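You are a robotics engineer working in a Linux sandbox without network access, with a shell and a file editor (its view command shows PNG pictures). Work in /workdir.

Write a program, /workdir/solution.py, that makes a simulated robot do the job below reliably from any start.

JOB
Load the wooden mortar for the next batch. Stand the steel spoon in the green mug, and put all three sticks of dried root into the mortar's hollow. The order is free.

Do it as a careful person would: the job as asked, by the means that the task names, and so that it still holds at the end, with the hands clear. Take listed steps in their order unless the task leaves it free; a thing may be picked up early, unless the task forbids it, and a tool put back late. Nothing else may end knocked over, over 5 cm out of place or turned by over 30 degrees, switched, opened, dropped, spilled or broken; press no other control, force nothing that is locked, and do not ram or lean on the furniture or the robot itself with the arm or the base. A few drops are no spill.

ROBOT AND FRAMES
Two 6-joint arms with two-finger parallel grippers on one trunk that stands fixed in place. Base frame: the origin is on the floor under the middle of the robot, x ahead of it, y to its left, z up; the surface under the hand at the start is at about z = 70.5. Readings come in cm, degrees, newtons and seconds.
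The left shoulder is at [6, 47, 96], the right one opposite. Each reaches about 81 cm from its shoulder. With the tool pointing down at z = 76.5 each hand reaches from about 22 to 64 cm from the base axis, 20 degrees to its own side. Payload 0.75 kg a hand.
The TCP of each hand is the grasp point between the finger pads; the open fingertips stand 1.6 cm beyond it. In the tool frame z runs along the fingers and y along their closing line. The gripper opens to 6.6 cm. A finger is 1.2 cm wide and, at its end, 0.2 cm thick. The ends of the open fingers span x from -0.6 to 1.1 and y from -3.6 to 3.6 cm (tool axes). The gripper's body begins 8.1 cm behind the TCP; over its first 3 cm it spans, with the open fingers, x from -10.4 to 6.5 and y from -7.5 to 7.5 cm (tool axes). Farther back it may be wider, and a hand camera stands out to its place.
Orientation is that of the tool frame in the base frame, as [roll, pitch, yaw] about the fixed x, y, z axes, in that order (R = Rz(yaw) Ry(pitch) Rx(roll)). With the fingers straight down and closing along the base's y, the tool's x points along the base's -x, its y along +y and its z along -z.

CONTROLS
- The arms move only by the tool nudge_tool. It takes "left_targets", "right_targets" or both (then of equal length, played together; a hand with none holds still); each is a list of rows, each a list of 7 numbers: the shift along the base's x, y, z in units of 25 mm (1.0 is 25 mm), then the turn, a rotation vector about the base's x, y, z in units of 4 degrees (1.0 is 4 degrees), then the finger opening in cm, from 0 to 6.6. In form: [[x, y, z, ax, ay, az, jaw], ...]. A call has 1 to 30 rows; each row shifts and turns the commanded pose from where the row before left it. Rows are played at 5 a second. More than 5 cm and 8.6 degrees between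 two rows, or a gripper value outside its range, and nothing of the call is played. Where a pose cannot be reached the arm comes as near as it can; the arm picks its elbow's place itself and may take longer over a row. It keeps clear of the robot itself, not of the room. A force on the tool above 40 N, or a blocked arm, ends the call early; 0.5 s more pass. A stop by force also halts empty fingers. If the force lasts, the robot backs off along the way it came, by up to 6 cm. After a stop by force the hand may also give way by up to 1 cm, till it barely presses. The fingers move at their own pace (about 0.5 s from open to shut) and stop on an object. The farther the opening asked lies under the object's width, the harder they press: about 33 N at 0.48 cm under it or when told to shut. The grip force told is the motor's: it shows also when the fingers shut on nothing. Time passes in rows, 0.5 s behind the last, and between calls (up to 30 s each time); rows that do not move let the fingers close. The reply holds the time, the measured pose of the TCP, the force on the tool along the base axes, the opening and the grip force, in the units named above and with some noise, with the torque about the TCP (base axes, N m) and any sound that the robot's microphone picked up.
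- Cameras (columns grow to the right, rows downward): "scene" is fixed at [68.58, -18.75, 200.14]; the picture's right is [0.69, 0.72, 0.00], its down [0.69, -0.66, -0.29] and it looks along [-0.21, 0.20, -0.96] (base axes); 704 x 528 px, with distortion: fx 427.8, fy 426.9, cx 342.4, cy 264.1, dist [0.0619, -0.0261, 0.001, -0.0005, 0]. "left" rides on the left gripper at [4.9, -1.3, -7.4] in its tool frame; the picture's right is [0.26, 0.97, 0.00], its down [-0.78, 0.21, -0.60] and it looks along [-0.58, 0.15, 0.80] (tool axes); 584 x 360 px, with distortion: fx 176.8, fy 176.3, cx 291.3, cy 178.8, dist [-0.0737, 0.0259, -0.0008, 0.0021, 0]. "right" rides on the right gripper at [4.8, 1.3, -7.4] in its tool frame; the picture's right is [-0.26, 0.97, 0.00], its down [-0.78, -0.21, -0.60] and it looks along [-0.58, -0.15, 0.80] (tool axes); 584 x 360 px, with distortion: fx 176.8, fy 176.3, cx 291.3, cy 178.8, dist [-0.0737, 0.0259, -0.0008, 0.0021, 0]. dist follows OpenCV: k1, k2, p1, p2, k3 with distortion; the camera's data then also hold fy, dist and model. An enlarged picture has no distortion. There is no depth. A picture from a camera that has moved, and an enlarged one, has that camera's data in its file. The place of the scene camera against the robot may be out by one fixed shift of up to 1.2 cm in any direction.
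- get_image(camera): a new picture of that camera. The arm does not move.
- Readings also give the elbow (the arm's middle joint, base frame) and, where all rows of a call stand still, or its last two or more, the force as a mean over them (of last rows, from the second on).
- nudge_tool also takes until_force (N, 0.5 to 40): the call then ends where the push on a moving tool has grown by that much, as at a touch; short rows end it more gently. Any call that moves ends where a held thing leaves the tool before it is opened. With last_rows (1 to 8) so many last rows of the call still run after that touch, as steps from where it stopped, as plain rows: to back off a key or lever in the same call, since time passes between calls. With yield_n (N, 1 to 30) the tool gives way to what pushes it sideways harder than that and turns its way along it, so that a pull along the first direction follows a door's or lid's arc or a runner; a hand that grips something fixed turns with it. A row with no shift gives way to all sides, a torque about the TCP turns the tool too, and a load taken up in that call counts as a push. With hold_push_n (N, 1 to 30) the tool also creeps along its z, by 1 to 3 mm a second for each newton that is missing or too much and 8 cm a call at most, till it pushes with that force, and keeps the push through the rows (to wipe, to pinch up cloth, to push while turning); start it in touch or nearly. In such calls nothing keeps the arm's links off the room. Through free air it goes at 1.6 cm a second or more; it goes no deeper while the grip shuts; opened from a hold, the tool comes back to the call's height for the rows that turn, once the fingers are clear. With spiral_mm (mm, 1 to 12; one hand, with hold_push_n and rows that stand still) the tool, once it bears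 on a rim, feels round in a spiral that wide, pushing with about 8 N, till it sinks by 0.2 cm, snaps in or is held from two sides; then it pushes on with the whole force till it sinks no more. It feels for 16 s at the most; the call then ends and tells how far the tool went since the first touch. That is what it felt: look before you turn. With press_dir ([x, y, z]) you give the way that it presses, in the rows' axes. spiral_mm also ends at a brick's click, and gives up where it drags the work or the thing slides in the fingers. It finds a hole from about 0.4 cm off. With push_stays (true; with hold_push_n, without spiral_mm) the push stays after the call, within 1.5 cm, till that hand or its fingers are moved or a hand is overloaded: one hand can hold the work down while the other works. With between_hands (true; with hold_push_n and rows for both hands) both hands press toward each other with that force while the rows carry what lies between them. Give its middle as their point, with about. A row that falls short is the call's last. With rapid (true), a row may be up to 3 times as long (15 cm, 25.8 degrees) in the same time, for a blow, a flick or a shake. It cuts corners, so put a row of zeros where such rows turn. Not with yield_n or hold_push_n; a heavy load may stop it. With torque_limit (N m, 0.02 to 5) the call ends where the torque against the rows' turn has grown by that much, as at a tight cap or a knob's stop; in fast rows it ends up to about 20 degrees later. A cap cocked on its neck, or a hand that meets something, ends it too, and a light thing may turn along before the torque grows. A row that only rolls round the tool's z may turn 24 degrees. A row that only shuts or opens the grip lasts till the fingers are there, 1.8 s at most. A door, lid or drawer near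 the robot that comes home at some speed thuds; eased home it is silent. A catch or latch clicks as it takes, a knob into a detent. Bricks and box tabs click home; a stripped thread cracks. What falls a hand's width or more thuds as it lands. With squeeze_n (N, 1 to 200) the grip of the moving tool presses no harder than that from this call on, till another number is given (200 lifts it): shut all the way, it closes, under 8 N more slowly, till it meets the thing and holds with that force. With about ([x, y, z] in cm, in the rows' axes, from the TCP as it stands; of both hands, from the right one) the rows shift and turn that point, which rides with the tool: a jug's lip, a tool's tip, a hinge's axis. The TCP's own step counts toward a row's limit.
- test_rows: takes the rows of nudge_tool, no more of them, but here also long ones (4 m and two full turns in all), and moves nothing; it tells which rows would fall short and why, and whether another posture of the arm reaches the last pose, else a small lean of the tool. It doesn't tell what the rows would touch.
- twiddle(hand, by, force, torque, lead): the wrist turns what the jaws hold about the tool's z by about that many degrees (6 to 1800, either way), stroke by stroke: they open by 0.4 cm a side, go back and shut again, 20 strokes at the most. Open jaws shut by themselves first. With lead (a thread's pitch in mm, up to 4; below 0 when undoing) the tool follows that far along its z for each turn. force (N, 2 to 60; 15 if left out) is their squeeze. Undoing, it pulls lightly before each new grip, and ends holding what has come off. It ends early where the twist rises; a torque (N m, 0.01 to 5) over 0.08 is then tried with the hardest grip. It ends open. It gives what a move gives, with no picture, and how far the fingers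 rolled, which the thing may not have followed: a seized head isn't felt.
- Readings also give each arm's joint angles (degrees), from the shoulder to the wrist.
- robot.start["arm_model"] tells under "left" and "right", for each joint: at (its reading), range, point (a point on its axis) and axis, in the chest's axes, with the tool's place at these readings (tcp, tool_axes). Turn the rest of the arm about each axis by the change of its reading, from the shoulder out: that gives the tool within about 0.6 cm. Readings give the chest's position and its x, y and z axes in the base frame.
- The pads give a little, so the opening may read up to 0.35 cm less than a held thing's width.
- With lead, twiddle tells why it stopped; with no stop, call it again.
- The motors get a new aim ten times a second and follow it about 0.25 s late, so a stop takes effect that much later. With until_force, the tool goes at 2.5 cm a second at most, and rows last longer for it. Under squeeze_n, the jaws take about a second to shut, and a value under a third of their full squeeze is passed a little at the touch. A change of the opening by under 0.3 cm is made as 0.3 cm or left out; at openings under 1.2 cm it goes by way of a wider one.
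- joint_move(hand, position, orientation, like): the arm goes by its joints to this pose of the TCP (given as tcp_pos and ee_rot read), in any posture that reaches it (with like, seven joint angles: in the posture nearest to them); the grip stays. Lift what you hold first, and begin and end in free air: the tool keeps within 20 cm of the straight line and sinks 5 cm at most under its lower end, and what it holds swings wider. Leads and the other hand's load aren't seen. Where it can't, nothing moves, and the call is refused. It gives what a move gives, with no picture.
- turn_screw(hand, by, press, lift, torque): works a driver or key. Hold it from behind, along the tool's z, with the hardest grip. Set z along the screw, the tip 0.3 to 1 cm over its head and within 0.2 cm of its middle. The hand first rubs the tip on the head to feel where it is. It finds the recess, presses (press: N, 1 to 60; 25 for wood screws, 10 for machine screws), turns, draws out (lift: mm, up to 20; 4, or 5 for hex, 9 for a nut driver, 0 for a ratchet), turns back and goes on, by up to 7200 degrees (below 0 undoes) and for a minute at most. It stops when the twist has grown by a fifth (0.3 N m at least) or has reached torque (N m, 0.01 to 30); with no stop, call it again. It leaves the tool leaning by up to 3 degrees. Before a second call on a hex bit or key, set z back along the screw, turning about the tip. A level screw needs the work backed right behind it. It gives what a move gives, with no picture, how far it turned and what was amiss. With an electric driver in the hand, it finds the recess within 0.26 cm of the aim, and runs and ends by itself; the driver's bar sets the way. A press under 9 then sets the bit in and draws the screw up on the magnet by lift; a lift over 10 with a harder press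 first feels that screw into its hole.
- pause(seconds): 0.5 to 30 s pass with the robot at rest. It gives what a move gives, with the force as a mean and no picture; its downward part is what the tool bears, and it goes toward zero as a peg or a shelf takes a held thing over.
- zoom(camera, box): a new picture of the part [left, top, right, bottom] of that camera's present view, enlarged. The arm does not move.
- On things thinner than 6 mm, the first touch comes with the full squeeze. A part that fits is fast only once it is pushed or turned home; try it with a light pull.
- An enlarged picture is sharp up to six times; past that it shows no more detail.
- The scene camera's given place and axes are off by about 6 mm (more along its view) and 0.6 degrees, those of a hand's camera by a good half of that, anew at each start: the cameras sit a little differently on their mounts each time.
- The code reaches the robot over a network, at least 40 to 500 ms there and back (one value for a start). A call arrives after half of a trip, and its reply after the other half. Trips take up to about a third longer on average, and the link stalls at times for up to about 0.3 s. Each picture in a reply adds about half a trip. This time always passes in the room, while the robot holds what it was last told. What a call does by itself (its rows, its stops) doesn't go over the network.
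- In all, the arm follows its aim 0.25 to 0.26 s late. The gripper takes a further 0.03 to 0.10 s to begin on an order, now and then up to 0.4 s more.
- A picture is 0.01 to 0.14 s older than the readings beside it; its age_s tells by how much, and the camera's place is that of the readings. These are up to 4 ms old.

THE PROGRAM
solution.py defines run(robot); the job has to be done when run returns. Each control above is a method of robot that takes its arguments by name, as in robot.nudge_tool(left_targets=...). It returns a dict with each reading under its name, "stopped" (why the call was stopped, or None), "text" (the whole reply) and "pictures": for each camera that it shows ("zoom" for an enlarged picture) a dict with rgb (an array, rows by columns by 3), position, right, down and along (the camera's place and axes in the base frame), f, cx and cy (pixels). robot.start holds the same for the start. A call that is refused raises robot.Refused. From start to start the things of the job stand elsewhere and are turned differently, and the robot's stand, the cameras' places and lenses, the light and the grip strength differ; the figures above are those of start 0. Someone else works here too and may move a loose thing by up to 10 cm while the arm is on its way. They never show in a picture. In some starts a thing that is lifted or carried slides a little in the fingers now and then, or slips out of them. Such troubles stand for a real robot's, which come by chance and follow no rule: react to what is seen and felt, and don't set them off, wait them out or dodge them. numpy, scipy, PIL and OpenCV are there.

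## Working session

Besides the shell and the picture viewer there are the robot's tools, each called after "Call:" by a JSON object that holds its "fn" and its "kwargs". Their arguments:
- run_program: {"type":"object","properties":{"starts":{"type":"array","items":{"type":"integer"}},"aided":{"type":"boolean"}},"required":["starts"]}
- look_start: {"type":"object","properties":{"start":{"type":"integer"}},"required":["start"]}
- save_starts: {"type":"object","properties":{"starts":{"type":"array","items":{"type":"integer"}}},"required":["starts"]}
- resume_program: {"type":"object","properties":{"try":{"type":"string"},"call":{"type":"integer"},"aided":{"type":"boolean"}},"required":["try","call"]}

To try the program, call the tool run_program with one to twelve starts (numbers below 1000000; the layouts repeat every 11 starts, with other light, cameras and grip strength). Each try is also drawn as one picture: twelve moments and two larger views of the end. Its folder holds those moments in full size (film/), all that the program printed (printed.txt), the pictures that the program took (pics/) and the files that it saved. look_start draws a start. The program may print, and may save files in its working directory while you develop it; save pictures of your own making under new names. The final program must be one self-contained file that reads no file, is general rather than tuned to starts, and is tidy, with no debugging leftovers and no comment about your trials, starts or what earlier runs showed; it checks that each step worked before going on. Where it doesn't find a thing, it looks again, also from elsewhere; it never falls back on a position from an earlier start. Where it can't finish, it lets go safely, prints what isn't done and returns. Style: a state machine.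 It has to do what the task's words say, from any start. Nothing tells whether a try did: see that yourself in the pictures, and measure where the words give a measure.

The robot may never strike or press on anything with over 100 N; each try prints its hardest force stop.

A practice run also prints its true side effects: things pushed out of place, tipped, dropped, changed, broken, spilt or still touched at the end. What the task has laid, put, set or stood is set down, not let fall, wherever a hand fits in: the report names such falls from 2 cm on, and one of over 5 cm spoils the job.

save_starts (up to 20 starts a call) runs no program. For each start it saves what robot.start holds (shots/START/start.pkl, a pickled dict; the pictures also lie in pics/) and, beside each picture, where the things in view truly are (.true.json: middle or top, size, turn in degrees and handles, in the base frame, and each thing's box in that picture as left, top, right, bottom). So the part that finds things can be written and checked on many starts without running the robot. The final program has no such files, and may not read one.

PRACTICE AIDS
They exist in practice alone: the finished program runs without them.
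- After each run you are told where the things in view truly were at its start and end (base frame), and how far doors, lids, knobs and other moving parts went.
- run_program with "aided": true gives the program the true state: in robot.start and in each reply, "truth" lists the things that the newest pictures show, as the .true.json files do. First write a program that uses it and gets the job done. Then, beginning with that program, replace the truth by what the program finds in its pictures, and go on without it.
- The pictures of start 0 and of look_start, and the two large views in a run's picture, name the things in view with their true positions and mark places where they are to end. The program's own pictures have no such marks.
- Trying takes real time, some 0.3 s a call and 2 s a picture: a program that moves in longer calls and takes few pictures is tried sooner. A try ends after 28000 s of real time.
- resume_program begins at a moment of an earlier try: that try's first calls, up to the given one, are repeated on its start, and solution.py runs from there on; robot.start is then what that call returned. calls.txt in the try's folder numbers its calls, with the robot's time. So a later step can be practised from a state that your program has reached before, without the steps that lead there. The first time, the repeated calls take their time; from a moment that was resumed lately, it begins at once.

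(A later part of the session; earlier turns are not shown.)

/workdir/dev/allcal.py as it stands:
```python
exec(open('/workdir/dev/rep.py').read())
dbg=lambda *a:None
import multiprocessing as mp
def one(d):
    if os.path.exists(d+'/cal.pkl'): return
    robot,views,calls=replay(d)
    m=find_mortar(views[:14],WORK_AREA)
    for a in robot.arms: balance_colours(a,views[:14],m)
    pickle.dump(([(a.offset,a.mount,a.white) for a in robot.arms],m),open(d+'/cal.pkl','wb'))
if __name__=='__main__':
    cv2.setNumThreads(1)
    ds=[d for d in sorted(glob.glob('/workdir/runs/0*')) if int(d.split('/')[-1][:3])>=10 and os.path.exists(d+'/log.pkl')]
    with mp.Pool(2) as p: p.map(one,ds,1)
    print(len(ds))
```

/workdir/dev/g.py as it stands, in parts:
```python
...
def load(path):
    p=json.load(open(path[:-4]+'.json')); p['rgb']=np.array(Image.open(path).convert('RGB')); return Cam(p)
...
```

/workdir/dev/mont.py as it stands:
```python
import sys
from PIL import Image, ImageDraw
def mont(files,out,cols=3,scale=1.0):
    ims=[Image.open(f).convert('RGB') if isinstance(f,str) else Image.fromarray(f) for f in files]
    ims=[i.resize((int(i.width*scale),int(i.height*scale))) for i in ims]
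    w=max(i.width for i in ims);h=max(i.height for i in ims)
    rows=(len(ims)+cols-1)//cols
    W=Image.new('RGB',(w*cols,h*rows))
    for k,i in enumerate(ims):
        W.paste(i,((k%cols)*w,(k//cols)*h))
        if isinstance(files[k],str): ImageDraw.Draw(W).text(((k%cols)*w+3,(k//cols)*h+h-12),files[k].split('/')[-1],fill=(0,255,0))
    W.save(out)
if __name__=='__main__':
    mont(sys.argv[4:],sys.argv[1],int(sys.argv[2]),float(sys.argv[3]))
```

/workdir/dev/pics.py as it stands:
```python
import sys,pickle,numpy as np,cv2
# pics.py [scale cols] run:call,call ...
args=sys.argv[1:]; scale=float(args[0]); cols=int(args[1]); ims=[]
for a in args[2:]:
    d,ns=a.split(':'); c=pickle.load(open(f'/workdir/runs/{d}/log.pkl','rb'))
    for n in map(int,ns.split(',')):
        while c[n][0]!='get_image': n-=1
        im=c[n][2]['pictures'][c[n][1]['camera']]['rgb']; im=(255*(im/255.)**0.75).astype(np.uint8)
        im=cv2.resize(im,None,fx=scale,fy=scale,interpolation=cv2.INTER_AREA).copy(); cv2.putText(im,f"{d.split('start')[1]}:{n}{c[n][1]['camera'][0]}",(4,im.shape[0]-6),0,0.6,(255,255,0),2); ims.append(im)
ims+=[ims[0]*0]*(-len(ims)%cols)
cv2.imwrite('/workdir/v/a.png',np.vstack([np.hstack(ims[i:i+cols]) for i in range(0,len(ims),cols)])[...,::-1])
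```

Call:
{"fn": "run_program", "kwargs": {"starts": [81,82,77,78,80,69,103,70], "aided": true}}

```text
start 81: the program ran to its end; ended at 265 s after 159 calls; force stops 0; side effects: none; picture: runs/029_start81/film.png
truly, at the start (base frame, cm): steel spoon middle [51.3, -16.4, 83.8], turned -80.0 degrees; mug middle [46.6, -43.5, 75.2], turned 62.0 degrees; phone stand middle [81.0, 73.0, 89.5], turned -10.0 degrees; stick of dried root middle [38.8, 26.5, 71.6], turned 29.0 degrees; wooden mortar middle [40.4, -8.6, 76.7], turned -80.0 degrees; stick of dried root middle [47.0, 24.0, 71.7], turned -90.0 degrees; stick of dried root middle [43.3, 42.1, 71.6], turned 104.0 degrees
truly, at the end (base frame, cm): steel spoon middle [46.3, -47.7, 78.8], turned 101.0 degrees; mug middle [46.6, -43.5, 75.2], turned 62.0 degrees; phone stand middle [81.0, 73.0, 89.5], turned -10.0 degrees; stick of dried root middle [42.4, -8.2, 77.7], turned -65.0 degrees; wooden mortar middle [40.4, -8.6, 76.7], turned -80.0 degrees; stick of dried root middle [37.6, -9.6, 78.2], turned -48.0 degrees; stick of dried root middle [40.0, -8.1, 75.9], turned 44.0 degrees; blue pail middle [68.3, 45.3, 80.4], turned -90.0 degrees; white dosing cup middle [73.2, 41.4, 74.1], turned -90.0 degrees
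truly, parts that move: bristles of the flat brush turns from -45 (shut) to 45 (open) degrees: 1.3 at the start, 1.3 to 1.3 on the way, 1.3 at the end
carry: the mortar is no longer where it was
Done.

start 82: the program ran to its end; ended at 507 s after 288 calls; force stops 0; side effects: none; picture: runs/029_start82/film.png
truly, at the start (base frame, cm): steel spoon middle [49.8, -13.6, 83.8], turned -8.0 degrees; mug middle [44.9, -51.3, 75.2], turned -141.0 degrees; phone stand middle [83.3, 66.4, 89.5], turned -21.0 degrees; stick of dried root middle [39.1, 14.6, 71.6], turned -53.0 degrees; wooden mortar middle [39.0, -21.4, 76.7], turned -9.0 degrees; stick of dried root middle [50.3, 14.1, 71.7], turned 89.0 degrees; stick of dried root middle [46.5, 27.3, 71.6], turned 70.0 degrees
truly, at the end (base frame, cm): steel spoon middle [46.2, -52.9, 78.8], turned 93.0 degrees; mug middle [44.9, -51.3, 75.2], turned -141.0 degrees; phone stand middle [83.3, 66.4, 89.5], turned -21.0 degrees; stick of dried root middle [37.0, -19.8, 76.2], turned 37.0 degrees; wooden mortar middle [39.0, -21.4, 76.7], turned -9.0 degrees; stick of dried root middle [40.6, -23.8, 77.3], turned 40.0 degrees; stick of dried root middle [39.4, -21.7, 76.0], turned -140.0 degrees; blue pail middle [68.3, 35.3, 80.4], turned -90.0 degrees; white dosing cup middle [73.2, 31.4, 74.1], turned -90.0 degrees
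truly, parts that move: bristles of the flat brush turns from -45 (shut) to 45 (open) degrees: 1.3 at the start, 1.3 to 1.3 on the way, 1.3 at the end
carry: stopped in row 23 (left hand): the held thing left the tool; the commanded pose is now the measured one
grasp: stopped in row 5 (left hand): the held thing left the tool; the commanded pose is now the measured one
grasp: stopped in row 4 (right hand): the held thing left the tool; the commanded pose is now the measured one
Done.

start 77: the program ran to its end; ended at 351 s after 192 calls; force stops 0; side effects: none; picture: runs/029_start77/film.png
truly, at the start (base frame, cm): steel spoon middle [42.7, -24.2, 83.8], turned -102.0 degrees; mug middle [40.3, -49.7, 75.2], turned -86.0 degrees; phone stand middle [77.0, 61.4, 89.5], turned 22.0 degrees; stick of dried root middle [28.7, 18.5, 71.6], turned -77.0 degrees; wooden mortar middle [35.5, -13.0, 76.7], turned -102.0 degrees; stick of dried root middle [42.0, 19.0, 71.7], turned -90.0 degrees; stick of dried root middle [38.3, 44.4, 71.6], turned -150.0 degrees
truly, at the end (base frame, cm): steel spoon middle [40.3, -50.6, 78.7], turned 89.0 degrees; mug middle [40.3, -49.7, 75.2], turned -86.0 degrees; phone stand middle [77.0, 61.4, 89.5], turned 22.0 degrees; stick of dried root middle [33.5, -11.7, 76.7], turned 47.0 degrees; wooden mortar middle [35.5, -13.0, 76.7], turned -102.0 degrees; stick of dried root middle [38.2, -15.6, 76.8], turned -138.0 degrees; stick of dried root middle [35.9, -13.4, 76.0], turned 47.0 degrees; blue pail middle [63.3, 40.3, 80.4], turned -90.0 degrees; white dosing cup middle [68.2, 36.4, 74.1], turned -90.0 degrees
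truly, parts that move: bristles of the flat brush turns from -45 (shut) to 45 (open) degrees: 1.3 at the start, 1.3 to 1.3 on the way, 1.3 at the end; upper pole of the phone stand slides from 0 (shut) to 200 (open) mm: -0 at the start, -0 to -0 on the way, -0 at the end
Done.

start 78: the program ran to its end; ended at 263 s after 153 calls; force stops 0; side effects: none; picture: runs/029_start78/film.png
truly, at the start (base frame, cm): steel spoon middle [43.3, -22.1, 83.8], turned -133.0 degrees; mug middle [38.7, -42.8, 75.2], turned -103.0 degrees; phone stand middle [83.9, 78.5, 89.5], turned -5.0 degrees; stick of dried root middle [37.6, 25.9, 71.6], turned 129.0 degrees; wooden mortar middle [42.9, -8.7, 76.7], turned -133.0 degrees; stick of dried root middle [47.3, 28.2, 71.7], turned 61.0 degrees; stick of dried root middle [39.3, 36.9, 71.6], turned -179.0 degrees
truly, at the end (base frame, cm): steel spoon middle [38.6, -43.7, 78.7], turned 83.0 degrees; mug middle [38.7, -42.8, 75.2], turned -103.0 degrees; phone stand middle [83.9, 78.5, 89.5], turned -5.0 degrees; stick of dried root middle [40.0, -10.0, 77.9], turned 130.0 degrees; wooden mortar middle [42.9, -8.7, 76.7], turned -133.0 degrees; stick of dried root middle [42.8, -7.5, 77.8], turned -33.0 degrees; stick of dried root middle [43.2, -9.1, 75.9], turned -133.0 degrees; blue pail middle [68.3, 45.3, 80.4], turned -90.0 degrees; white dosing cup middle [73.2, 41.4, 74.1], turned -90.0 degrees
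truly, parts that move: bristles of the flat brush turns from -45 (shut) to 45 (open) degrees: 1.3 at the start, 1.3 to 1.3 on the way, 1.3 at the end
Done.

start 80: the program ran to its end; ended at 297 s after 166 calls; force stops 0; side effects: none; picture: runs/029_start80/film.png
truly, at the start (base frame, cm): steel spoon middle [51.1, 5.6, 83.8], turned 16.0 degrees; mug middle [41.3, -31.9, 75.2], turned -87.0 degrees; phone stand middle [94.8, 66.8, 89.5], turned 39.0 degrees; stick of dried root middle [44.1, 26.3, 71.6], turned -70.0 degrees; wooden mortar middle [44.4, -6.0, 76.7], turned 16.0 degrees; stick of dried root middle [50.8, 19.5, 71.7], turned 85.0 degrees; stick of dried root middle [44.7, 40.5, 71.6], turned -96.0 degrees
truly, at the end (base frame, cm): steel spoon middle [43.8, -30.5, 78.7], turned 171.0 degrees; mug middle [41.3, -31.9, 75.2], turned -87.0 degrees; phone stand middle [94.8, 66.8, 89.5], turned 39.0 degrees; stick of dried root middle [46.2, -3.6, 76.8], turned -51.0 degrees; wooden mortar middle [44.4, -6.0, 76.7], turned 16.0 degrees; stick of dried root middle [41.1, -6.5, 77.5], turned -47.0 degrees; stick of dried root middle [43.5, -4.8, 76.2], turned 134.0 degrees; blue pail middle [73.3, 40.3, 80.4], turned -90.0 degrees
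truly, parts that move: bristles of the flat brush turns from -45 (shut) to 45 (open) degrees: 1.3 at the start, 1.3 to 1.3 on the way, 1.3 at the end; right leg of the small tripod turns from 0 (shut) to 40 (open) degrees: -0 at the start, -0 to -0 on the way, -0 at the end; left leg of the small tripod turns from 0 (shut) to 40 (open) degrees: 0 at the start, 0 to 0 on the way, 0 at the end
grasp: stopped in row 4 (left hand): the held thing left the tool; the commanded pose is now the measured one
Done.

start 69: the program ran to its end; ended at 552 s after 250 calls; force stops 0; side effects: none; picture: runs/029_start69/film.png
truly, at the start (base frame, cm): steel spoon middle [51.1, 5.6, 83.8], turned 16.0 degrees; mug middle [41.3, -31.9, 75.2], turned -87.0 degrees; phone stand middle [94.8, 66.8, 89.5], turned 39.0 degrees; stick of dried root middle [44.1, 26.3, 71.6], turned -70.0 degrees; wooden mortar middle [44.4, -6.0, 76.7], turned 16.0 degrees; stick of dried root middle [50.8, 19.5, 71.7], turned 85.0 degrees; stick of dried root middle [44.7, 40.5, 71.6], turned -96.0 degrees
truly, at the end (base frame, cm): steel spoon middle [43.6, -26.3, 79.9], turned 58.0 degrees; mug middle [41.3, -31.9, 75.2], turned -87.0 degrees; phone stand middle [94.8, 66.8, 89.5], turned 39.0 degrees; stick of dried root middle [45.0, -4.2, 78.0], turned -62.0 degrees; wooden mortar middle [44.4, -6.0, 76.7], turned 16.0 degrees; stick of dried root middle [41.2, -6.0, 77.8], turned 110.0 degrees; stick of dried root middle [44.7, -6.1, 75.9], turned 51.0 degrees
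truly, parts that move: bristles of the flat brush turns from -45 (shut) to 45 (open) degrees: 1.3 at the start, 1.3 to 1.3 on the way, 1.3 at the end
inspect: the spoon is not seen where it was put
hover: the stick of root is no longer where it was
Not done: the spoon does not stand in the mug

start 103: the program ran to its end; ended at 362 s after 184 calls; force stops 0; side effects: none; picture: runs/029_start103/film.png
truly, at the start (base frame, cm): steel spoon middle [51.3, -16.4, 83.8], turned -80.0 degrees; mug middle [46.6, -43.5, 75.2], turned 62.0 degrees; phone stand middle [81.0, 73.0, 89.5], turned -10.0 degrees; stick of dried root middle [38.8, 26.5, 71.6], turned 29.0 degrees; wooden mortar middle [40.4, -8.6, 76.7], turned -80.0 degrees; stick of dried root middle [47.1, 24.0, 71.7], turned -90.0 degrees; stick of dried root middle [43.3, 42.1, 71.6], turned 104.0 degrees
truly, at the end (base frame, cm): steel spoon middle [46.4, -48.2, 79.2], turned 100.0 degrees; mug middle [46.6, -43.5, 75.2], turned 62.0 degrees; phone stand middle [81.0, 73.0, 89.5], turned -10.0 degrees; stick of dried root middle [38.9, -10.2, 76.6], turned 144.0 degrees; wooden mortar middle [40.4, -8.6, 76.7], turned -80.0 degrees; stick of dried root middle [39.7, -6.7, 78.2], turned -50.0 degrees; stick of dried root middle [41.9, -6.8, 76.3], turned 142.0 degrees; blue pail middle [68.3, 45.3, 80.4], turned -90.0 degrees; white dosing cup middle [73.2, 41.4, 74.1], turned -90.0 degrees
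truly, parts that move: bristles of the flat brush turns from -45 (shut) to 45 (open) degrees: 1.3 at the start, 1.3 to 1.3 on the way, 1.3 at the end; right leg of the small tripod turns from 0 (shut) to 40 (open) degrees: -0 at the start, -0 to -0 on the way, -0 at the end; left leg of the small tripod turns from 0 (shut) to 40 (open) degrees: 0 at the start, 0 to 0 on the way, 0 at the end
hover: the stick of root is no longer where it was
Done.

start 70: the program ran to its end; ended at 426 s after 230 calls; force stops 0; side effects: none; picture: runs/029_start70/film.png
truly, at the start (base frame, cm): steel spoon middle [51.3, -16.4, 83.8], turned -80.0 degrees; mug middle [46.6, -43.5, 75.2], turned 62.0 degrees; phone stand middle [81.0, 73.0, 89.5], turned -10.0 degrees; stick of dried root middle [38.8, 26.5, 71.6], turned 29.0 degrees; wooden mortar middle [40.4, -8.6, 76.7], turned -80.0 degrees; stick of dried root middle [47.0, 24.0, 71.7], turned -90.0 degrees; stick of dried root middle [43.3, 42.1, 71.6], turned 104.0 degrees
truly, at the end (base frame, cm): steel spoon middle [48.0, -46.6, 78.8], turned 149.0 degrees; mug middle [46.6, -43.5, 75.2], turned 62.0 degrees; phone stand middle [81.0, 73.0, 89.5], turned -10.0 degrees; stick of dried root middle [43.1, -7.3, 76.9], turned -63.0 degrees; wooden mortar middle [40.4, -8.6, 76.7], turned -80.0 degrees; stick of dried root middle [38.2, -9.5, 76.6], turned -59.0 degrees; stick of dried root middle [40.8, -8.1, 76.0], turned 118.0 degrees; blue pail middle [68.3, 45.3, 80.4], turned -90.0 degrees; white dosing cup middle [73.2, 41.4, 74.1], turned -90.0 degrees
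truly, parts that move: bristles of the flat brush turns from -45 (shut) to 45 (open) degrees: 1.3 at the start, 1.3 to 1.3 on the way, 1.3 at the end
carry: stopped in row 7 (right hand): the held thing left the tool; the commanded pose is now the measured one
carry: stopped in row 4 (left hand): the held thing left the tool; the commanded pose is now the measured one
Done.
```

```bash
cd /workdir; grep -n "" runs/029_start69/notes.txt | sed -n 1,70p | cut -c1-190
```

```text
1:[0] == survey
2:[21] hollow 0.7867409832673806 [44.88 -6.23 82.49]
3:[21] mug 0.8151148855902697 [ 41.72 -30.23  80.03] 33.15838097332427
4:[21] leaning [0.1  0.08 0.05 0.04]
5:[21] leaning [0.13 0.   0.03 0.12]
6:[21] spoon 83.0 [0.62 0.69 0.58 0.39 0.34 0.35 0.5  0.55 0.51]
7:[21] stick 83.0 0.23358342051506042 [ 41.48 -15.43] 160.0
8:[21] stick 70.5 0.8868646621704102 [45.2 40.4] 84.0
9:[21] stick 70.5 0.8692405223846436 [51.2 19.4] 84.0
10:[21] stick 70.5 0.856308102607727 [44.4 26.2] 108.0
11:[21] == choose
12:[21] plan spoon [51.79  5.49 83.82] right False 1.411933131112326 [ 0.53  0.33 -0.79] None
13:[21] == approach
14:[22] travel left [-0.24  0.01  0.02] [ 0.49  0.37 -0.32] 6.61
15:[22] viewpoint 0.6376253910621488 [44.62  1.62 97.32] [ 0.53  0.33 -0.79]
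16:[24] travel right [0.1  0.25 0.41] [ 2.55 -0.32  1.19] 6.61
17:[25] again [0.76 0.7  0.76 0.75]
18:[25] seen [ 0.05 -0.51 -0.12] [1.06 0.24 0.24]
19:[25] == hover
20:[26] travel right [ 0.2   0.18 -0.13] [ 0.2   0.14 -0.48] 6.61
21:[27] again [0.8  0.71 0.81 0.75]
22:[27] seen [ 0.08 -0.03  0.11] [1.78 2.71 0.74]
23:[27] == grasp
24:[28] straight right [-0.01  0.07  0.07] [0.09 0.16 0.25] F [-7.5 -8.9  4.6] 3.6
25:[29] straight right [-0.03  0.02 -0.11] [-0.08 -0.1   0.08] F [3.9 4.7 4.6] 3.6
26:[31] width 1.01 [-1.1  0.6  6.7] [-0.07  0.14 -0.05]
27:[32] straight right [0.   0.02 1.07] [ 0.8  -0.54  0.07] F [ 0.  -3.4 -9.2] 1.01
28:[32] == carry
29:[32] goal False [ 43.19 -27.69  86.18] [ 0.3   0.52 -0.8 ]
30:[32] viewpoint 1.1724418364785394 [ 49.94 -28.81  90.48] [-0.02 -0.26 -0.97]
31:[33] travel right [ 0.08 -0.34 -1.34] [-3.45 -0.7  -0.68] 1.01
32:[34] mug 0.9242833762529069 [ 41.56 -30.23  80.  ] 18.664055602625016
33:[34] site moved [-0.17  0.    0.  ]
34:[34] == lower
35:[34] goal False [ 43.03 -27.69  86.18] [ 0.3   0.52 -0.8 ]
36:[35] travel right [-0.2  -0.1  -0.45] [-0.22  1.03 -0.86] 1.01
37:[36] straight right [0.06 0.06 0.03] [-0.08  0.33  0.11] F [10.3  1.9  1. ] 1.01
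38:[37] straight right [0.14 0.02 0.02] [-0.06 -0.09 -0.11] F [3.2 0.  6. ] 1.01
39:[38] straight right [ 0.04  0.01 -0.07] [ 0.12 -0.27  0.06] F [ 3.  -0.6  6.5] 1.01
40:[39] straight right [ 0.07 -0.07  0.  ] [-0.24  0.05 -0.32] F [4.  0.5 6.5] 1.01
41:[40] rim 0.9413819197763031 0.4583333333333333 [-0.08  0.03  0.19]
42:[40] == release
43:[42] straight right [-0.24  0.03 -0.1 ] [-0.11  0.45 -0.06] F [12.8  5.5 -5.4] 3.22
44:[43] straight right [0.07 0.09 0.18] [ 0.01 -0.17  0.35] F [-0.7  0.8 -9.6] 6.61
45:[43] == inspect
46:[43] viewpoint 0.5424867665834889 [ 43.49 -29.6   99.27] [ 0.  0. -1.]
47:[44] travel right [-0.08 -0.02  0.11] [ 0.27 -0.47  0.77] 6.61
48:[45] mug 0.9157653971779972 [ 41.49 -30.28  80.  ] 9.76084920950234
49:[45] leaning [0.14 0.15 0.14 0.17]
50:[45] leaning [0.21 0.21 0.23 0.22]
51:[45] TROUBLE the spoon is not seen where it was put
52:[45] == recover
53:[46] == survey
54:[47] travel right [-0.09 -0.23 -0.32] [-0.67  1.32 -0.19] 6.61
55:[68] hollow 0.7928329551784717 [44.92 -6.08 82.38]
56:[68] mug 0.7414780151117528 [ 41.74 -30.22  79.96] 31.07530942142553
57:[68] leaning [0.12 0.16 0.17 0.14]
58:[68] leaning [0.06 0.06 0.08 0.06]
59:[68] spoon 83.0 [0.36 0.31 0.32 0.42 0.41 0.47 0.31 0.4  0.39]
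60:[68] leaning [0.12 0.11 0.09 0.16]
61:[68] spoon 70.5 [0.45 0.43 0.4  0.46 0.46 0.47 0.34 0.29 0.29]
62:[68] spoon 70.5 [0.52 0.49 0.5  0.46 0.46 0.47 0.44 0.44 0.39]
63:[68] stick 83.0 0.23723311722278595 [ 41.52 -15.28] 156.0
64:[68] stick 70.5 0.8894407153129578 [45.2 40.6] 84.0
65:[68] stick 70.5 0.8733183741569519 [51.  19.2] 84.0
66:[68] stick 70.5 0.8667696118354797 [44.4 26.2] 108.0
67:[68] == search
68:[83] hollow 0.7631123706641157 [44.98 -6.1  82.33]
69:[83] mug 0.7422670585318543 [ 41.75 -30.25  79.95] 32.10072860832679
70:[83] leaning [0.11 0.15 0.16 0.09]
```

View /workdir/runs/029_start69/film.png

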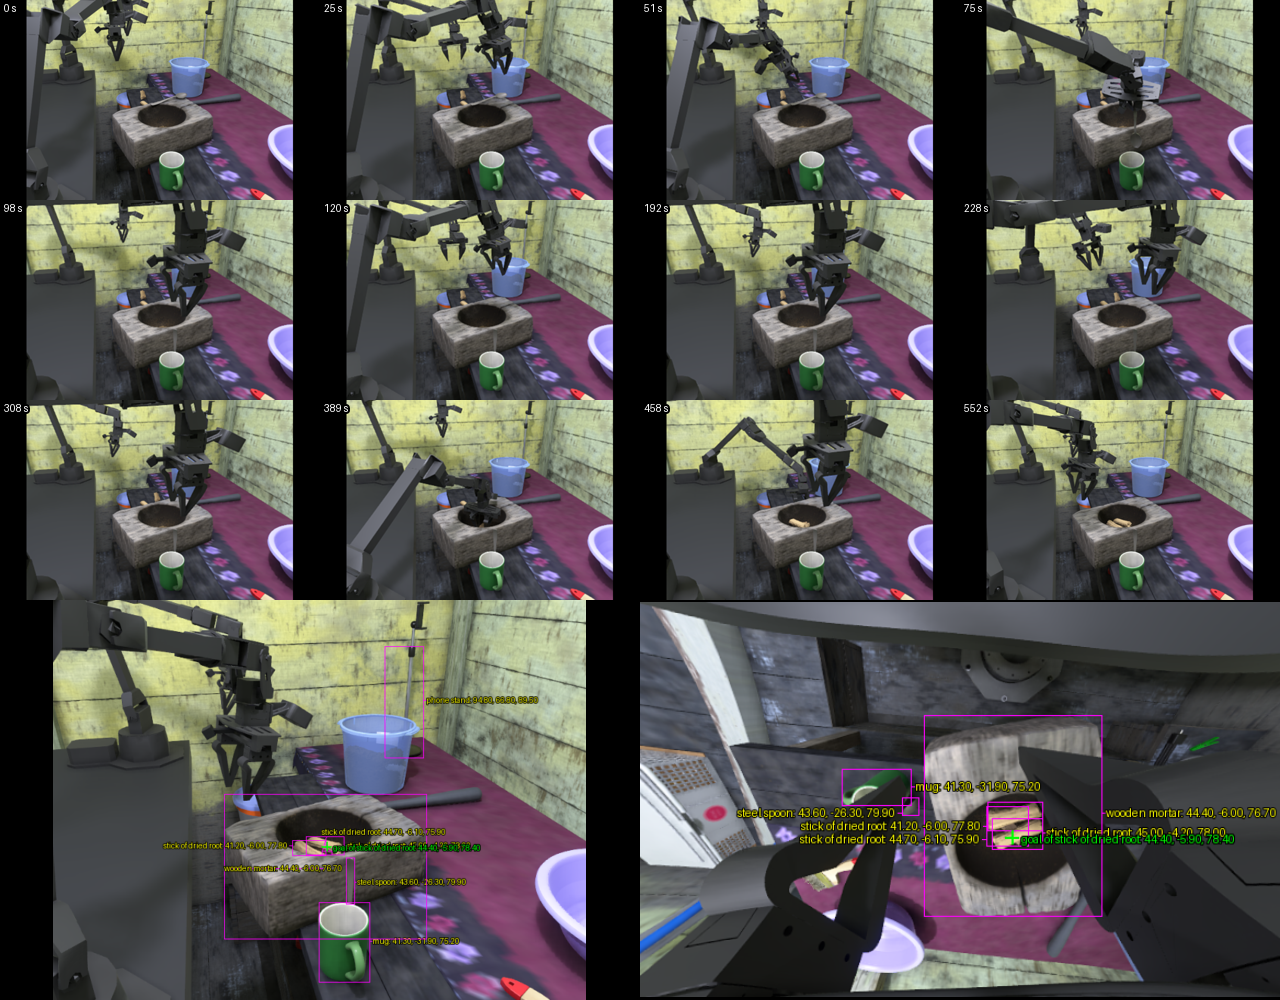

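```bash
cd /workdir; python3 dev/pics.py 1.2 2 029_start69:27,34,40,45; cat > dev/t46.py <<'E'
exec(open('/workdir/dev/rep.py').read())
d='/workdir/runs/'+sys.argv[1]
calls=pickle.load(open(d+'/log.pkl','rb'))
for n in range(int(sys.argv[2]),int(sys.argv[3])):
    name,kw,r=calls[n]
    t=[t for t in r.get('truth') or [] if 'spoon' in t['name']]
    print(n,name,r.get('t'),r.get('right_tcp_pos'),r.get('right_ee_rot'),r.get('right_grip_width'),t and {k:v for k,v in t[0].items() if k not in('name','box')})
E
python3 dev/t46.py 029_start69 24 47
```

```text
24 nudge_tool 53.0 [44.33, 0.94, 96.66] [-168.0, -33.1, 6.6] 6.61 {'centre': [51.1, 5.6, 83.8], 'size': [18.9, 3.9, 1.8], 'yaw': 16.0, 'tilt': 17, 'foot_top_z': [82.4, 85.3], 'handles': [[48.5, 4.9, 83.8]]}
25 get_image None None None None {'centre': [51.1, 5.6, 83.8], 'size': [18.9, 3.9, 1.8], 'yaw': 16.0, 'tilt': 17, 'foot_top_z': [82.4, 85.3], 'handles': [[48.5, 4.9, 83.8]]}
26 nudge_tool 55.7 [45.63, 2.56, 88.32] [-164.0, -33.9, 5.9] 6.61 {'centre': [51.1, 5.6, 83.8], 'size': [18.9, 3.9, 1.8], 'yaw': 16.0, 'tilt': 17, 'foot_top_z': [82.4, 85.3], 'handles': [[48.5, 4.9, 83.8]]}
27 get_image None None None None {'centre': [51.1, 5.6, 83.8], 'size': [18.9, 3.9, 1.8], 'yaw': 16.0, 'tilt': 17, 'foot_top_z': [82.4, 85.3], 'handles': [[48.5, 4.9, 83.8]]}
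28 nudge_tool 57.8 [45.95, 2.57, 86.72] [-161.4, -31.4, 4.5] 3.6 {'centre': [51.1, 5.6, 83.8], 'size': [18.9, 3.9, 1.8], 'yaw': 16.0, 'tilt': 17, 'foot_top_z': [82.4, 85.3], 'handles': [[48.5, 4.9, 83.8]]}
29 nudge_tool 59.7 [45.99, 2.61, 84.7] [-161.2, -31.2, 4.5] 3.6 {'centre': [51.1, 5.6, 83.8], 'size': [18.9, 3.9, 1.8], 'yaw': 16.0, 'tilt': 17, 'foot_top_z': [82.4, 85.3], 'handles': [[48.5, 4.9, 83.8]]}
30 nudge_tool 61.2 [46.05, 2.51, 84.45] [-161.0, -31.3, 4.5] 1.51 {'centre': [51.1, 5.7, 83.9], 'size': [18.9, 3.9, 1.8], 'yaw': 18.0, 'tilt': 5, 'foot_top_z': [82.8, 84.9], 'handles': [[48.6, 4.8, 83.8]]}
31 nudge_tool 63.0 [46.04, 2.49, 84.26] [-161.1, -31.2, 4.5] 1.01 {'centre': [51.2, 5.2, 83.7], 'size': [18.9, 3.9, 1.8], 'yaw': 18.0, 'tilt': 18, 'foot_top_z': [82.1, 85.4], 'handles': [[48.7, 4.4, 83.6]]}
32 nudge_tool 64.9 [45.98, 2.5, 87.19] [-161.9, -30.5, 5.0] 1.01 {'centre': [51.1, 5.4, 85.4], 'size': [18.9, 3.9, 1.8], 'yaw': 20.0, 'tilt': 22, 'foot_top_z': [81.9, 88.9], 'handles': [[48.7, 4.5, 85.9]]}
33 nudge_tool 69.9 [49.31, -28.5, 91.88] [177.1, -11.0, -93.7] 1.01 {'centre': [49.0, -32.4, 86.8], 'size': [18.9, 3.9, 1.8], 'yaw': -94.0, 'tilt': 46, 'foot_top_z': [79.3, 94.3], 'handles': [[49.2, -30.6, 88.7]]}
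34 get_image None None None None {'centre': [49.1, -32.4, 86.8], 'size': [18.9, 3.9, 1.8], 'yaw': -94.0, 'tilt': 46, 'foot_top_z': [79.3, 94.3], 'handles': [[49.2, -30.6, 88.7]]}
35 nudge_tool 73.9 [42.89, -27.43, 97.79] [179.3, 38.3, -119.4] 1.01 {'centre': [43.5, -26.5, 91.3], 'size': [18.9, 3.9, 1.8], 'yaw': 33.0, 'tilt': 96, 'foot_top_z': [81.7, 100.9], 'handles': [[43.3, -26.6, 93.9]]}
36 nudge_tool 75.1 [42.63, -27.59, 97.3] [178.6, 37.8, -120.8] 1.01 {'centre': [43.2, -26.7, 90.8], 'size': [18.9, 3.9, 1.8], 'yaw': 35.0, 'tilt': 96, 'foot_top_z': [81.3, 100.4], 'handles': [[43.0, -26.8, 93.5]]}
37 nudge_tool 77.5 [42.61, -27.54, 92.35] [178.2, 37.7, -121.0] 1.01 {'centre': [43.1, -26.7, 85.8], 'size': [18.9, 3.9, 1.8], 'yaw': 37.0, 'tilt': 95, 'foot_top_z': [76.3, 95.4], 'handles': [[42.9, -26.8, 88.5]]}
38 nudge_tool 79.5 [42.78, -27.51, 88.47] [178.2, 37.6, -121.3] 1.01 {'centre': [43.4, -26.3, 81.9], 'size': [18.9, 3.9, 1.8], 'yaw': 50.0, 'tilt': 100, 'foot_top_z': [72.4, 91.4], 'handles': [[43.1, -26.6, 84.5]]}
39 nudge_tool 81.4 [42.8, -27.42, 86.43] [178.4, 38.2, -120.9] 1.01 {'centre': [43.4, -26.1, 79.9], 'size': [18.9, 3.9, 1.8], 'yaw': 50.0, 'tilt': 101, 'foot_top_z': [70.4, 89.4], 'handles': [[43.1, -26.5, 82.5]]}
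40 get_image None None None None {'centre': [43.4, -26.1, 79.9], 'size': [18.9, 3.9, 1.8], 'yaw': 50.0, 'tilt': 101, 'foot_top_z': [70.4, 89.4], 'handles': [[43.1, -26.5, 82.5]]}
41 nudge_tool 84.2 [42.82, -27.43, 86.41] [178.3, 38.2, -121.2] 3.22 {'centre': [43.6, -26.3, 79.9], 'size': [18.9, 3.9, 1.8], 'yaw': 58.0, 'tilt': 101, 'foot_top_z': [70.4, 89.3], 'handles': [[43.3, -26.7, 82.5]]}
42 nudge_tool 86.0 [41.8, -29.55, 89.68] [178.7, 38.5, -120.8] 3.22 {'centre': [43.6, -26.3, 79.9], 'size': [18.9, 3.9, 1.8], 'yaw': 58.0, 'tilt': 101, 'foot_top_z': [70.4, 89.3], 'handles': [[43.3, -26.7, 82.5]]}
43 nudge_tool 87.5 [41.63, -29.65, 95.45] [178.4, 38.2, -121.1] 6.61 {'centre': [43.6, -26.3, 79.9], 'size': [18.9, 3.9, 1.8], 'yaw': 58.0, 'tilt': 101, 'foot_top_z': [70.4, 89.3], 'handles': [[43.3, -26.7, 82.5]]}
44 nudge_tool 90.5 [43.02, -29.53, 99.23] [177.9, -0.8, -125.3] 6.61 {'centre': [43.6, -26.3, 79.9], 'size': [18.9, 3.9, 1.8], 'yaw': 58.0, 'tilt': 101, 'foot_top_z': [70.4, 89.3], 'handles': [[43.3, -26.7, 82.5]]}
45 get_image None None None None {'centre': [43.6, -26.3, 79.9], 'size': [18.9, 3.9, 1.8], 'yaw': 58.0, 'tilt': 101, 'foot_top_z': [70.4, 89.3], 'handles': [[43.3, -26.7, 82.5]]}
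46 pause 92.9 [43.06, -29.51, 99.28] [177.9, -0.8, -125.3] 6.61 {'centre': [43.6, -26.3, 79.9], 'size': [18.9, 3.9, 1.8], 'yaw': 58.0, 'tilt': 101, 'foot_top_z': [70.4, 89.3], 'handles': [[43.3, -26.7, 82.5]]}
```

View /workdir/v/a.png

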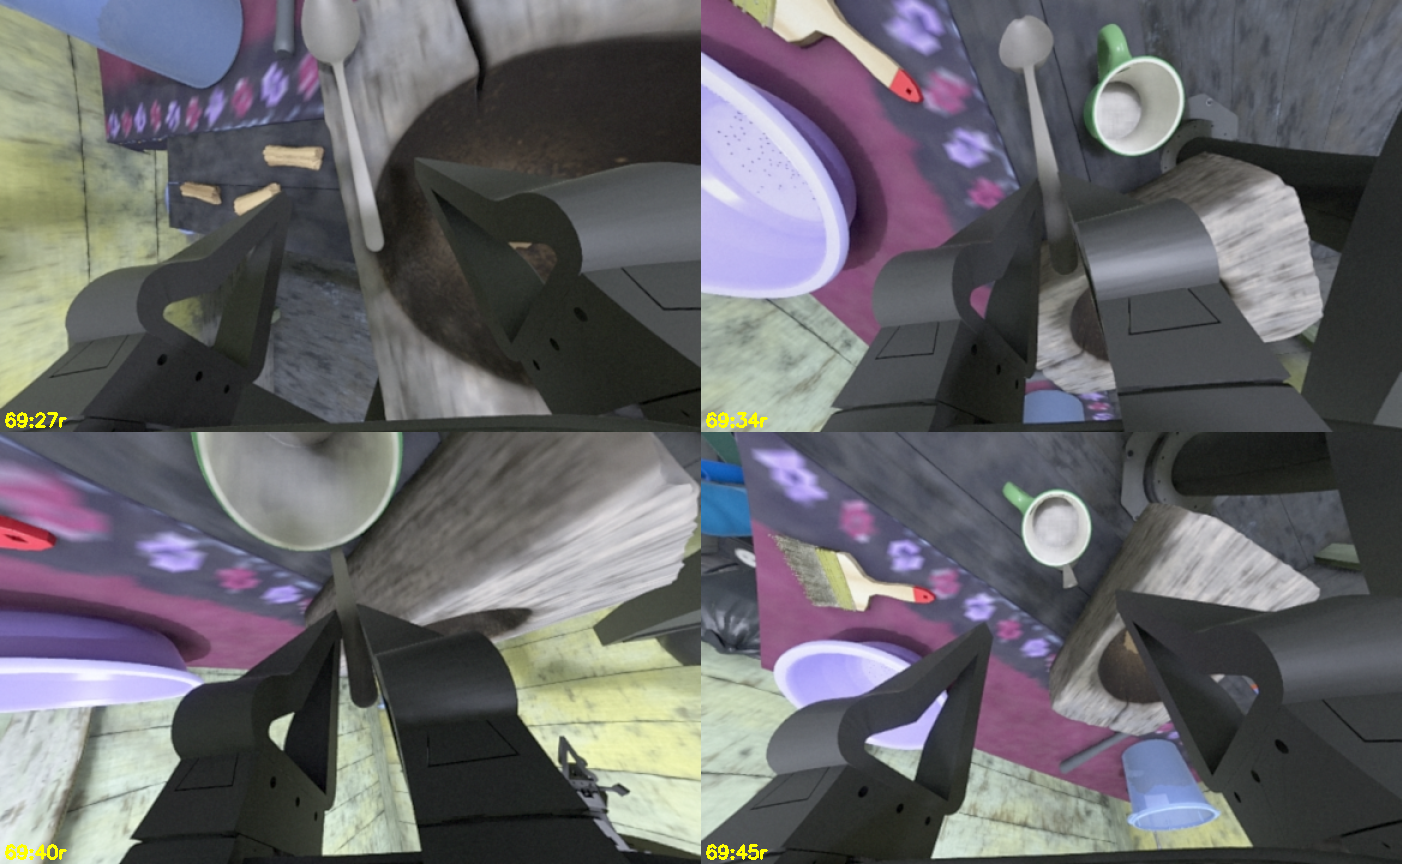

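```bash
cd /workdir; cat dev/rep.py; cat dev/parts/c_view.py; OMP_NUM_THREADS=1 timeout 500 python3 dev/allcal.py 2>&1 | tail -3
```

```text
import sys,pickle,glob,os,json,time; sys.path.insert(0,'/workdir/dev')
def dbg(*a):
    with np.printoptions(precision=2,suppress=True,linewidth=200): print(*a)
for _p in sorted(glob.glob('/workdir/dev/parts/*.py')): exec(compile(open(_p).read(),_p,'exec'))
from mont import mont
from g import truth
np.set_printoptions(precision=2,suppress=True,linewidth=220)
class _L: pass
def replay(d,ncal=14):
    calls=pickle.load(open(d+'/log.pkl','rb')); l=_L(); l.start=calls[0][2]; robot=Robot(l); views=[]; T=None
    for n,(name,kw,r) in enumerate(calls[1:],1):
        if 'left_tcp_pos' in r: robot.note(r)
        if name in('get_image','zoom') and kw['camera']!='scene':
            arm=getattr(robot,kw['camera']); v=View(r['pictures']['zoom' if name=='zoom' else arm.name],arm); arm.view=v; v.n=n; v.zoomed=name=='zoom'; v.truth=r.get('truth'); v.width=arm.width; views.append(v)
            if len(views)==ncal: robot.share=calibrate(robot.arms,views)
    return robot,views,calls
def startof(d): return int(d.rstrip('/').split('start')[-1])
def rect(v,frame,xr,yr,res,gamma=0.7,grid=None):
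    u,w=np.meshgrid(np.arange(xr[0],xr[1],res),np.arange(yr[1],yr[0],-res))
    m=v.project(apply(frame,np.stack([u,w,0*u],-1))).astype(np.float32)
    im=cv2.remap(v.rgb,m[...,0],m[...,1],cv2.INTER_LINEAR); ok=cv2.remap(v.free,m[...,0],m[...,1],cv2.INTER_NEAREST)
    im=(255*(im/255.)**gamma).astype(np.uint8); im[ok==0]//=3
    if grid:
        for a in np.arange(np.ceil(xr[0]/grid)*grid,xr[1],grid):
            for b in np.arange(np.ceil(yr[0]/grid)*grid,yr[1],grid): cv2.circle(im,(int(round((a-xr[0])/res)),int(round((yr[1]-b)/res))),1,(255,0,0) if a and b else (0,255,255),-1)
    return im
def tpose(t,z=None):
    c=list(t['centre']); c[2]=c[2] if z is None else z; return pose(c,rot(2,t['yaw']))

def fast(s):
    robot,views,calls=replay(f'/workdir/runs/006_start{s}',ncal=0)
    for a,(o,m) in zip(robot.arms,pickle.load(open('/workdir/dev/cal.pkl','rb'))[s]): a.offset,a.mount=o,m
    for v in views: v.place()
    return robot,views
def yawof(F): return heading(F[:3,0])
def wrap(a,p=360): return (a+p/2)%p-p/2
def cached(d):
    d=d if d.startswith('/') else '/workdir/runs/'+d
    robot,views,calls=replay(d,ncal=0); cal,m=pickle.load(open(d+'/cal.pkl','rb'))
    for a,(o,mo,w) in zip(robot.arms,cal): a.offset,a.mount,a.white=o,mo,w
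    for v in views: v.place()
    return robot,views,calls,m
def runs(lo=10,hi=999): return [d for d in sorted(glob.glob('/workdir/runs/0*')) if lo<=int(d.split('/')[-1][:3])<=hi and os.path.exists(d+'/cal.pkl')]


# ----------------------------------------------------------------------------------- cameras

# Cross sections of a finger in the tool's axes: z, lowest and highest x, inner and outer y beyond half the opening.
FINGER_SECTIONS = np.array([(1.6, -0.3, 1.0, 0.0, 0.25), (-3.6, -2.0, 2.0, 0.5, 2.1), (-5.2, -2.75, 2.75, 0.6, 2.55),
                            (-7.8, -2.0, 2.0, 0.6, 2.7)])
FINGER = np.array([[(x, y, z) for x in (low, high) for y in (inner, outer)]
                   for z, low, high, inner, outer in FINGER_SECTIONS])
FINGERTIP_EDGE = np.array([(1.47, 1.58, -1.5), (0.92, 0.0, 1.6), (-0.11, 0.0, 1.6), (-1.2, 0.3, -1.5)])
FINGERTIP = np.array([0.4, 0.0, 1.0])


class View:
    """One picture of a hand camera, with the camera's pose corrected by the arm's calibration."""

    def __init__(self, picture, arm):
        self.rgb = np.ascontiguousarray(picture["rgb"], dtype=np.uint8)
        self.size = self.rgb.shape[1::-1]
        self.focal = np.array([picture["f"], picture.get("fy", picture["f"])], float)
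        self.centre = np.array([picture["cx"], picture["cy"]], float)
        self.distortion = np.array(picture.get("dist", np.zeros(5)), float)
        u, _, vt = np.linalg.svd(np.array([picture["right"], picture["down"], picture["along"]], float).T)
        self.reading = pose(picture["position"], u @ vt)
        self.arm, self.angles = arm, arm.angles
        self.tool, self.width, self.load = inverse(self.reading) @ arm.reading, arm.width, arm.load
        self.edge_maps = {}
        self.place()

    def placed(self, offset, mount):
        return self.arm.correction(self.angles, offset) @ self.reading @ mount

    def place(self):
        self.frame = self.placed(self.arm.offset, self.arm.mount)
        self.free = self.beside_hand(self.width, self.load)
        self.eye = self.frame[:3, 3]

    def pixels(self, local):
        """Pixel positions of points given in the camera's axes."""
        depth = np.maximum(local[..., 2], 1e-3)
        x, y = np.clip(local[..., 0] / depth, -6, 6), np.clip(local[..., 1] / depth, -6, 6)
        k1, k2, p1, p2, k3 = self.distortion
        r2 = np.minimum(x * x + y * y, 5.0)
        gain = 1 + r2 * (k1 + r2 * (k2 + r2 * k3))
        return np.stack([x * gain + 2 * p1 * x * y + p2 * (r2 + 2 * x * x),
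                         y * gain + 2 * p2 * x * y + p1 * (r2 + 2 * y * y)], -1) * self.focal + self.centre

    def project(self, points):
        local = (points - self.eye) @ self.frame[:3, :3]
        return np.where(local[..., 2:] > 1.0, self.pixels(local), -1000.0)

    def directions(self, pixels):
        """Lines of sight of pixels in the camera's axes, with a depth of 1."""
        matrix = np.array([[self.focal[0], 0, self.centre[0]], [0, self.focal[1], self.centre[1]], [0, 0, 1]])
        flat = cv2.undistortPointsIter(np.asarray(pixels, float).reshape(-1, 1, 2), matrix, self.distortion,
                                       None, None, (3, 40, 1e-6)).reshape(-1, 2)
        return np.column_stack([flat, np.ones(len(flat))])

    def edges(self, blur):
        if blur not in self.edge_maps:
            found = edges(self.rgb, self.free)
            parts = np.dstack([found.real, found.imag]).astype(np.float32)
            self.edge_maps[blur] = cv2.GaussianBlur(parts, (0, 0), blur)
        return self.edge_maps[blur]

    def unmasked(self):
        """A copy in which the fingers, and what is in front of them, count as well."""
        view = copy.copy(self)
        view.free, view.edge_maps = np.ones_like(self.free), {}
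        return view

    def beside_hand(self, width, load):
        """Mask of the pixels that the fingers and their load leave free."""
        parts = [(FINGER[k:k + 2].reshape(-1, 3) + [0, width / 2, 0]) * [1, side, 1]
                 for side in (-1, 1) for k in range(len(FINGER) - 1)]
        if load:
            parts.append(apply(inverse(load[1]), np.vstack([load[0].points * [1.1, 1.2, side] for side in (-1, 1)])))
        mask = np.ones(self.size[::-1], np.uint8)
        for corners in parts:
            grown = (corners[:, None] + 0.25 * np.vstack([np.eye(3), -np.eye(3)])).reshape(-1, 3)
            cv2.fillConvexPoly(mask, cv2.convexHull(self.pixels_of_hand(grown).astype(np.int32)), 0)
        return mask

    def pixels_of_hand(self, points):
        """Pixel positions of points given in the tool's axes."""
        return self.pixels(apply(inverse(self.arm.mount) @ self.tool, points))

    def colours(self):
        """The picture with its colour cast taken out. Glare that is yellow all the same gets back its lost warmth."""
        rgb = self.rgb * self.arm.white
        glare = np.interp(self.rgb[..., :2].min(-1), [175, 180, 245], [0.0, 0.88, 0.97])
        yellow = rgb[..., 2] < glare * rgb[..., 1]
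        rgb[yellow] = rgb[yellow][:, 1:2] * np.array([1.2, 1.05, 0.8], np.float32)
        return rgb


def keypoints(view):
    grey = cv2.createCLAHE(2.0, (6, 4)).apply(cv2.cvtColor(view.rgb, cv2.COLOR_RGB2GRAY))
    mask = cv2.erode(view.free, np.ones((9, 9), np.uint8))
    detector = cv2.SIFT_create(1200, contrastThreshold=0.012, enable_precise_upscale=True)
    points, looks = detector.detectAndCompute(grey, mask)
    if len(points) < 20:
        return None
    return view.directions([point.pt for point in points]), np.sqrt(looks / looks.sum(1, keepdims=True))


def matches(first, second):
    """Lines of sight in two pictures that show the same points."""
    similar = first[1] @ second[1].T
    best = np.argpartition(-similar, 1, axis=1)[:, :2]
    distance = np.sqrt(np.maximum(2 - 2 * np.take_along_axis(similar, best, 1), 0))
    good = distance[:, 0] < 0.75 * distance[:, 1]
    a, b = first[0][good], second[0][best[good, 0]]
    if len(a) < 15:
        return None
    _, inliers = cv2.findEssentialMat(a[:, :2].copy(), b[:, :2].copy(), np.eye(3), cv2.RANSAC, 0.999, 0.006)
    if inliers is None or inliers.sum() < 12:
        return None
    keep = np.flatnonzero(inliers)
    keep = keep[np.linspace(0, len(keep) - 1, min(len(keep), 120)).astype(int)]
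    return unit(a[keep]), unit(b[keep])


def fingertips(views):
    """Where the camera that took the pictures sees the middle between its fingertips, in its own axes."""
    view = views[0].unmasked()
    view.rgb = 100 + np.max([each.rgb for each in views], axis=0) / 8
    view.frame, view.eye = np.eye(4), np.zeros(3)
    outline = Outline([(FINGERTIP_EDGE + [0, view.width / 2, 0]) * [1, side, 1] for side in (-1, 1)], 0.25)
    fits = [fit_outline(outline, view.tool @ pose((x, y, 0)), [view], (0.2, 0.2, 0.3, 0, 0, 0))
            for x in (-0.5, 0.0, 0.5) for y in (-0.5, 0.0, 0.5)]
    return apply(max(fits, key=lambda fit: fit[0])[1], FINGERTIP)


def calibrate(arms, views):
    """Find the joints' offsets and the cameras' mounts under which the pictures agree.

    Lines of sight of the same point have to meet, those of the table have to meet at its height,
    and the fingertips have to be where they are seen.
    Returns the share of the matches that agree in the end.
    """
    found = [keypoints(view) for view in views]
    pairs = [(i, j, matches(found[i], found[j])) for i, j in itertools.combinations(range(len(views)), 2)
             if found[i] and found[j]]
    pairs = [pair for pair in pairs if pair[2]]
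    if len(pairs) < len(views):
        return 0.0
    first, second = (np.concatenate([[pair[k]] * len(pair[2][0]) for pair in pairs]) for k in (0, 1))
    sight = [np.vstack([pair[2][k] for pair in pairs]) for k in (0, 1)]
    own = {arm: [view for view in views if view.arm is arm] for arm in arms}
    tips = {arm: (fingertips(own[arm]), apply(own[arm][0].tool, FINGERTIP)) for arm in arms}
    spread = np.tile([1.5, 0.4, 0.4, 3.0, 2.0, 2.0, 0.35, 0.35, 0.35, 0.3, 0.3, 0.3], len(arms))

    def unpack(x):
        return {arm: (part[:6], pose(part[6:9], turn_of(part[9:])))
                for arm, part in zip(arms, (x * spread).reshape(-1, 12))}

    def meet(x):
        """Angle by which each two lines of sight miss, where they meet, and how sharp its height is."""
        guess = unpack(x)
        frames = np.array([view.placed(*guess[view.arm]) for view in views])
        a, b = (np.einsum("nij,nj->ni", frames[k, :3, :3], rays) for k, rays in zip((first, second), sight))
        base = frames[second, :3, 3] - frames[first, :3, 3]
        across_a, across_b = np.cross(base, a), np.cross(base, b)
        miss = (across_a * b).sum(1) / np.sqrt((across_a**2 + across_b**2).sum(1) + 1e-6)
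        normal = np.cross(a, b)
        sine = np.maximum(norm(normal), 1e-4)
        far = (across_b * normal).sum(1) / sine**2
        return miss, frames[first, :3, 3] + a * far[:, None], np.abs(far * a[:, 2]) / sine + 1.0

    def residuals(x, weight, on_table):
        miss, point, blur = meet(x)
        astray = [(apply(mount, tips[arm][0]) - tips[arm][1]) * [30, 30, 12] for arm, (_, mount) in unpack(x).items()]
        return np.concatenate([miss * weight, (point[:, 2] - TABLE) / blur * on_table, *astray, x])

    x = np.zeros(len(spread))
    for tolerance, band in ((0.03, 0), (0.012, 0), (0.006, 0), (0.003, 0), (0.003, 2.0), (0.002, 1.0),
                            (0.002, 0.5), (0.002, 0.3), (0.002, 0.3), (0.002, 0.3)):
        miss, point, blur = meet(x)
        weight = 120.0 / (1 + (miss / tolerance)**2)
        height = point[:, 2] - TABLE
        near = (blur < 200) & (np.abs(point - [57.5, 0.0, TABLE]) < [32.5, 60.0, 3.0]).all(axis=1)
        on_table = weight * near / (1 + (height / band)**2) if band else 0.0
        now = residuals(x, weight, on_table)
        slopes = np.column_stack([residuals(x + 1e-3 * step, weight, on_table) - now for step in np.eye(len(x))]) / 1e-3
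        x = x - np.linalg.solve(slopes.T @ slopes, slopes.T @ now)
    for arm, (offset, mount) in unpack(x).items():
        arm.offset, arm.mount = offset, mount
    for view in views:
        view.place()
    return float(np.mean(np.abs(meet(x)[0]) < 0.004))
140
```

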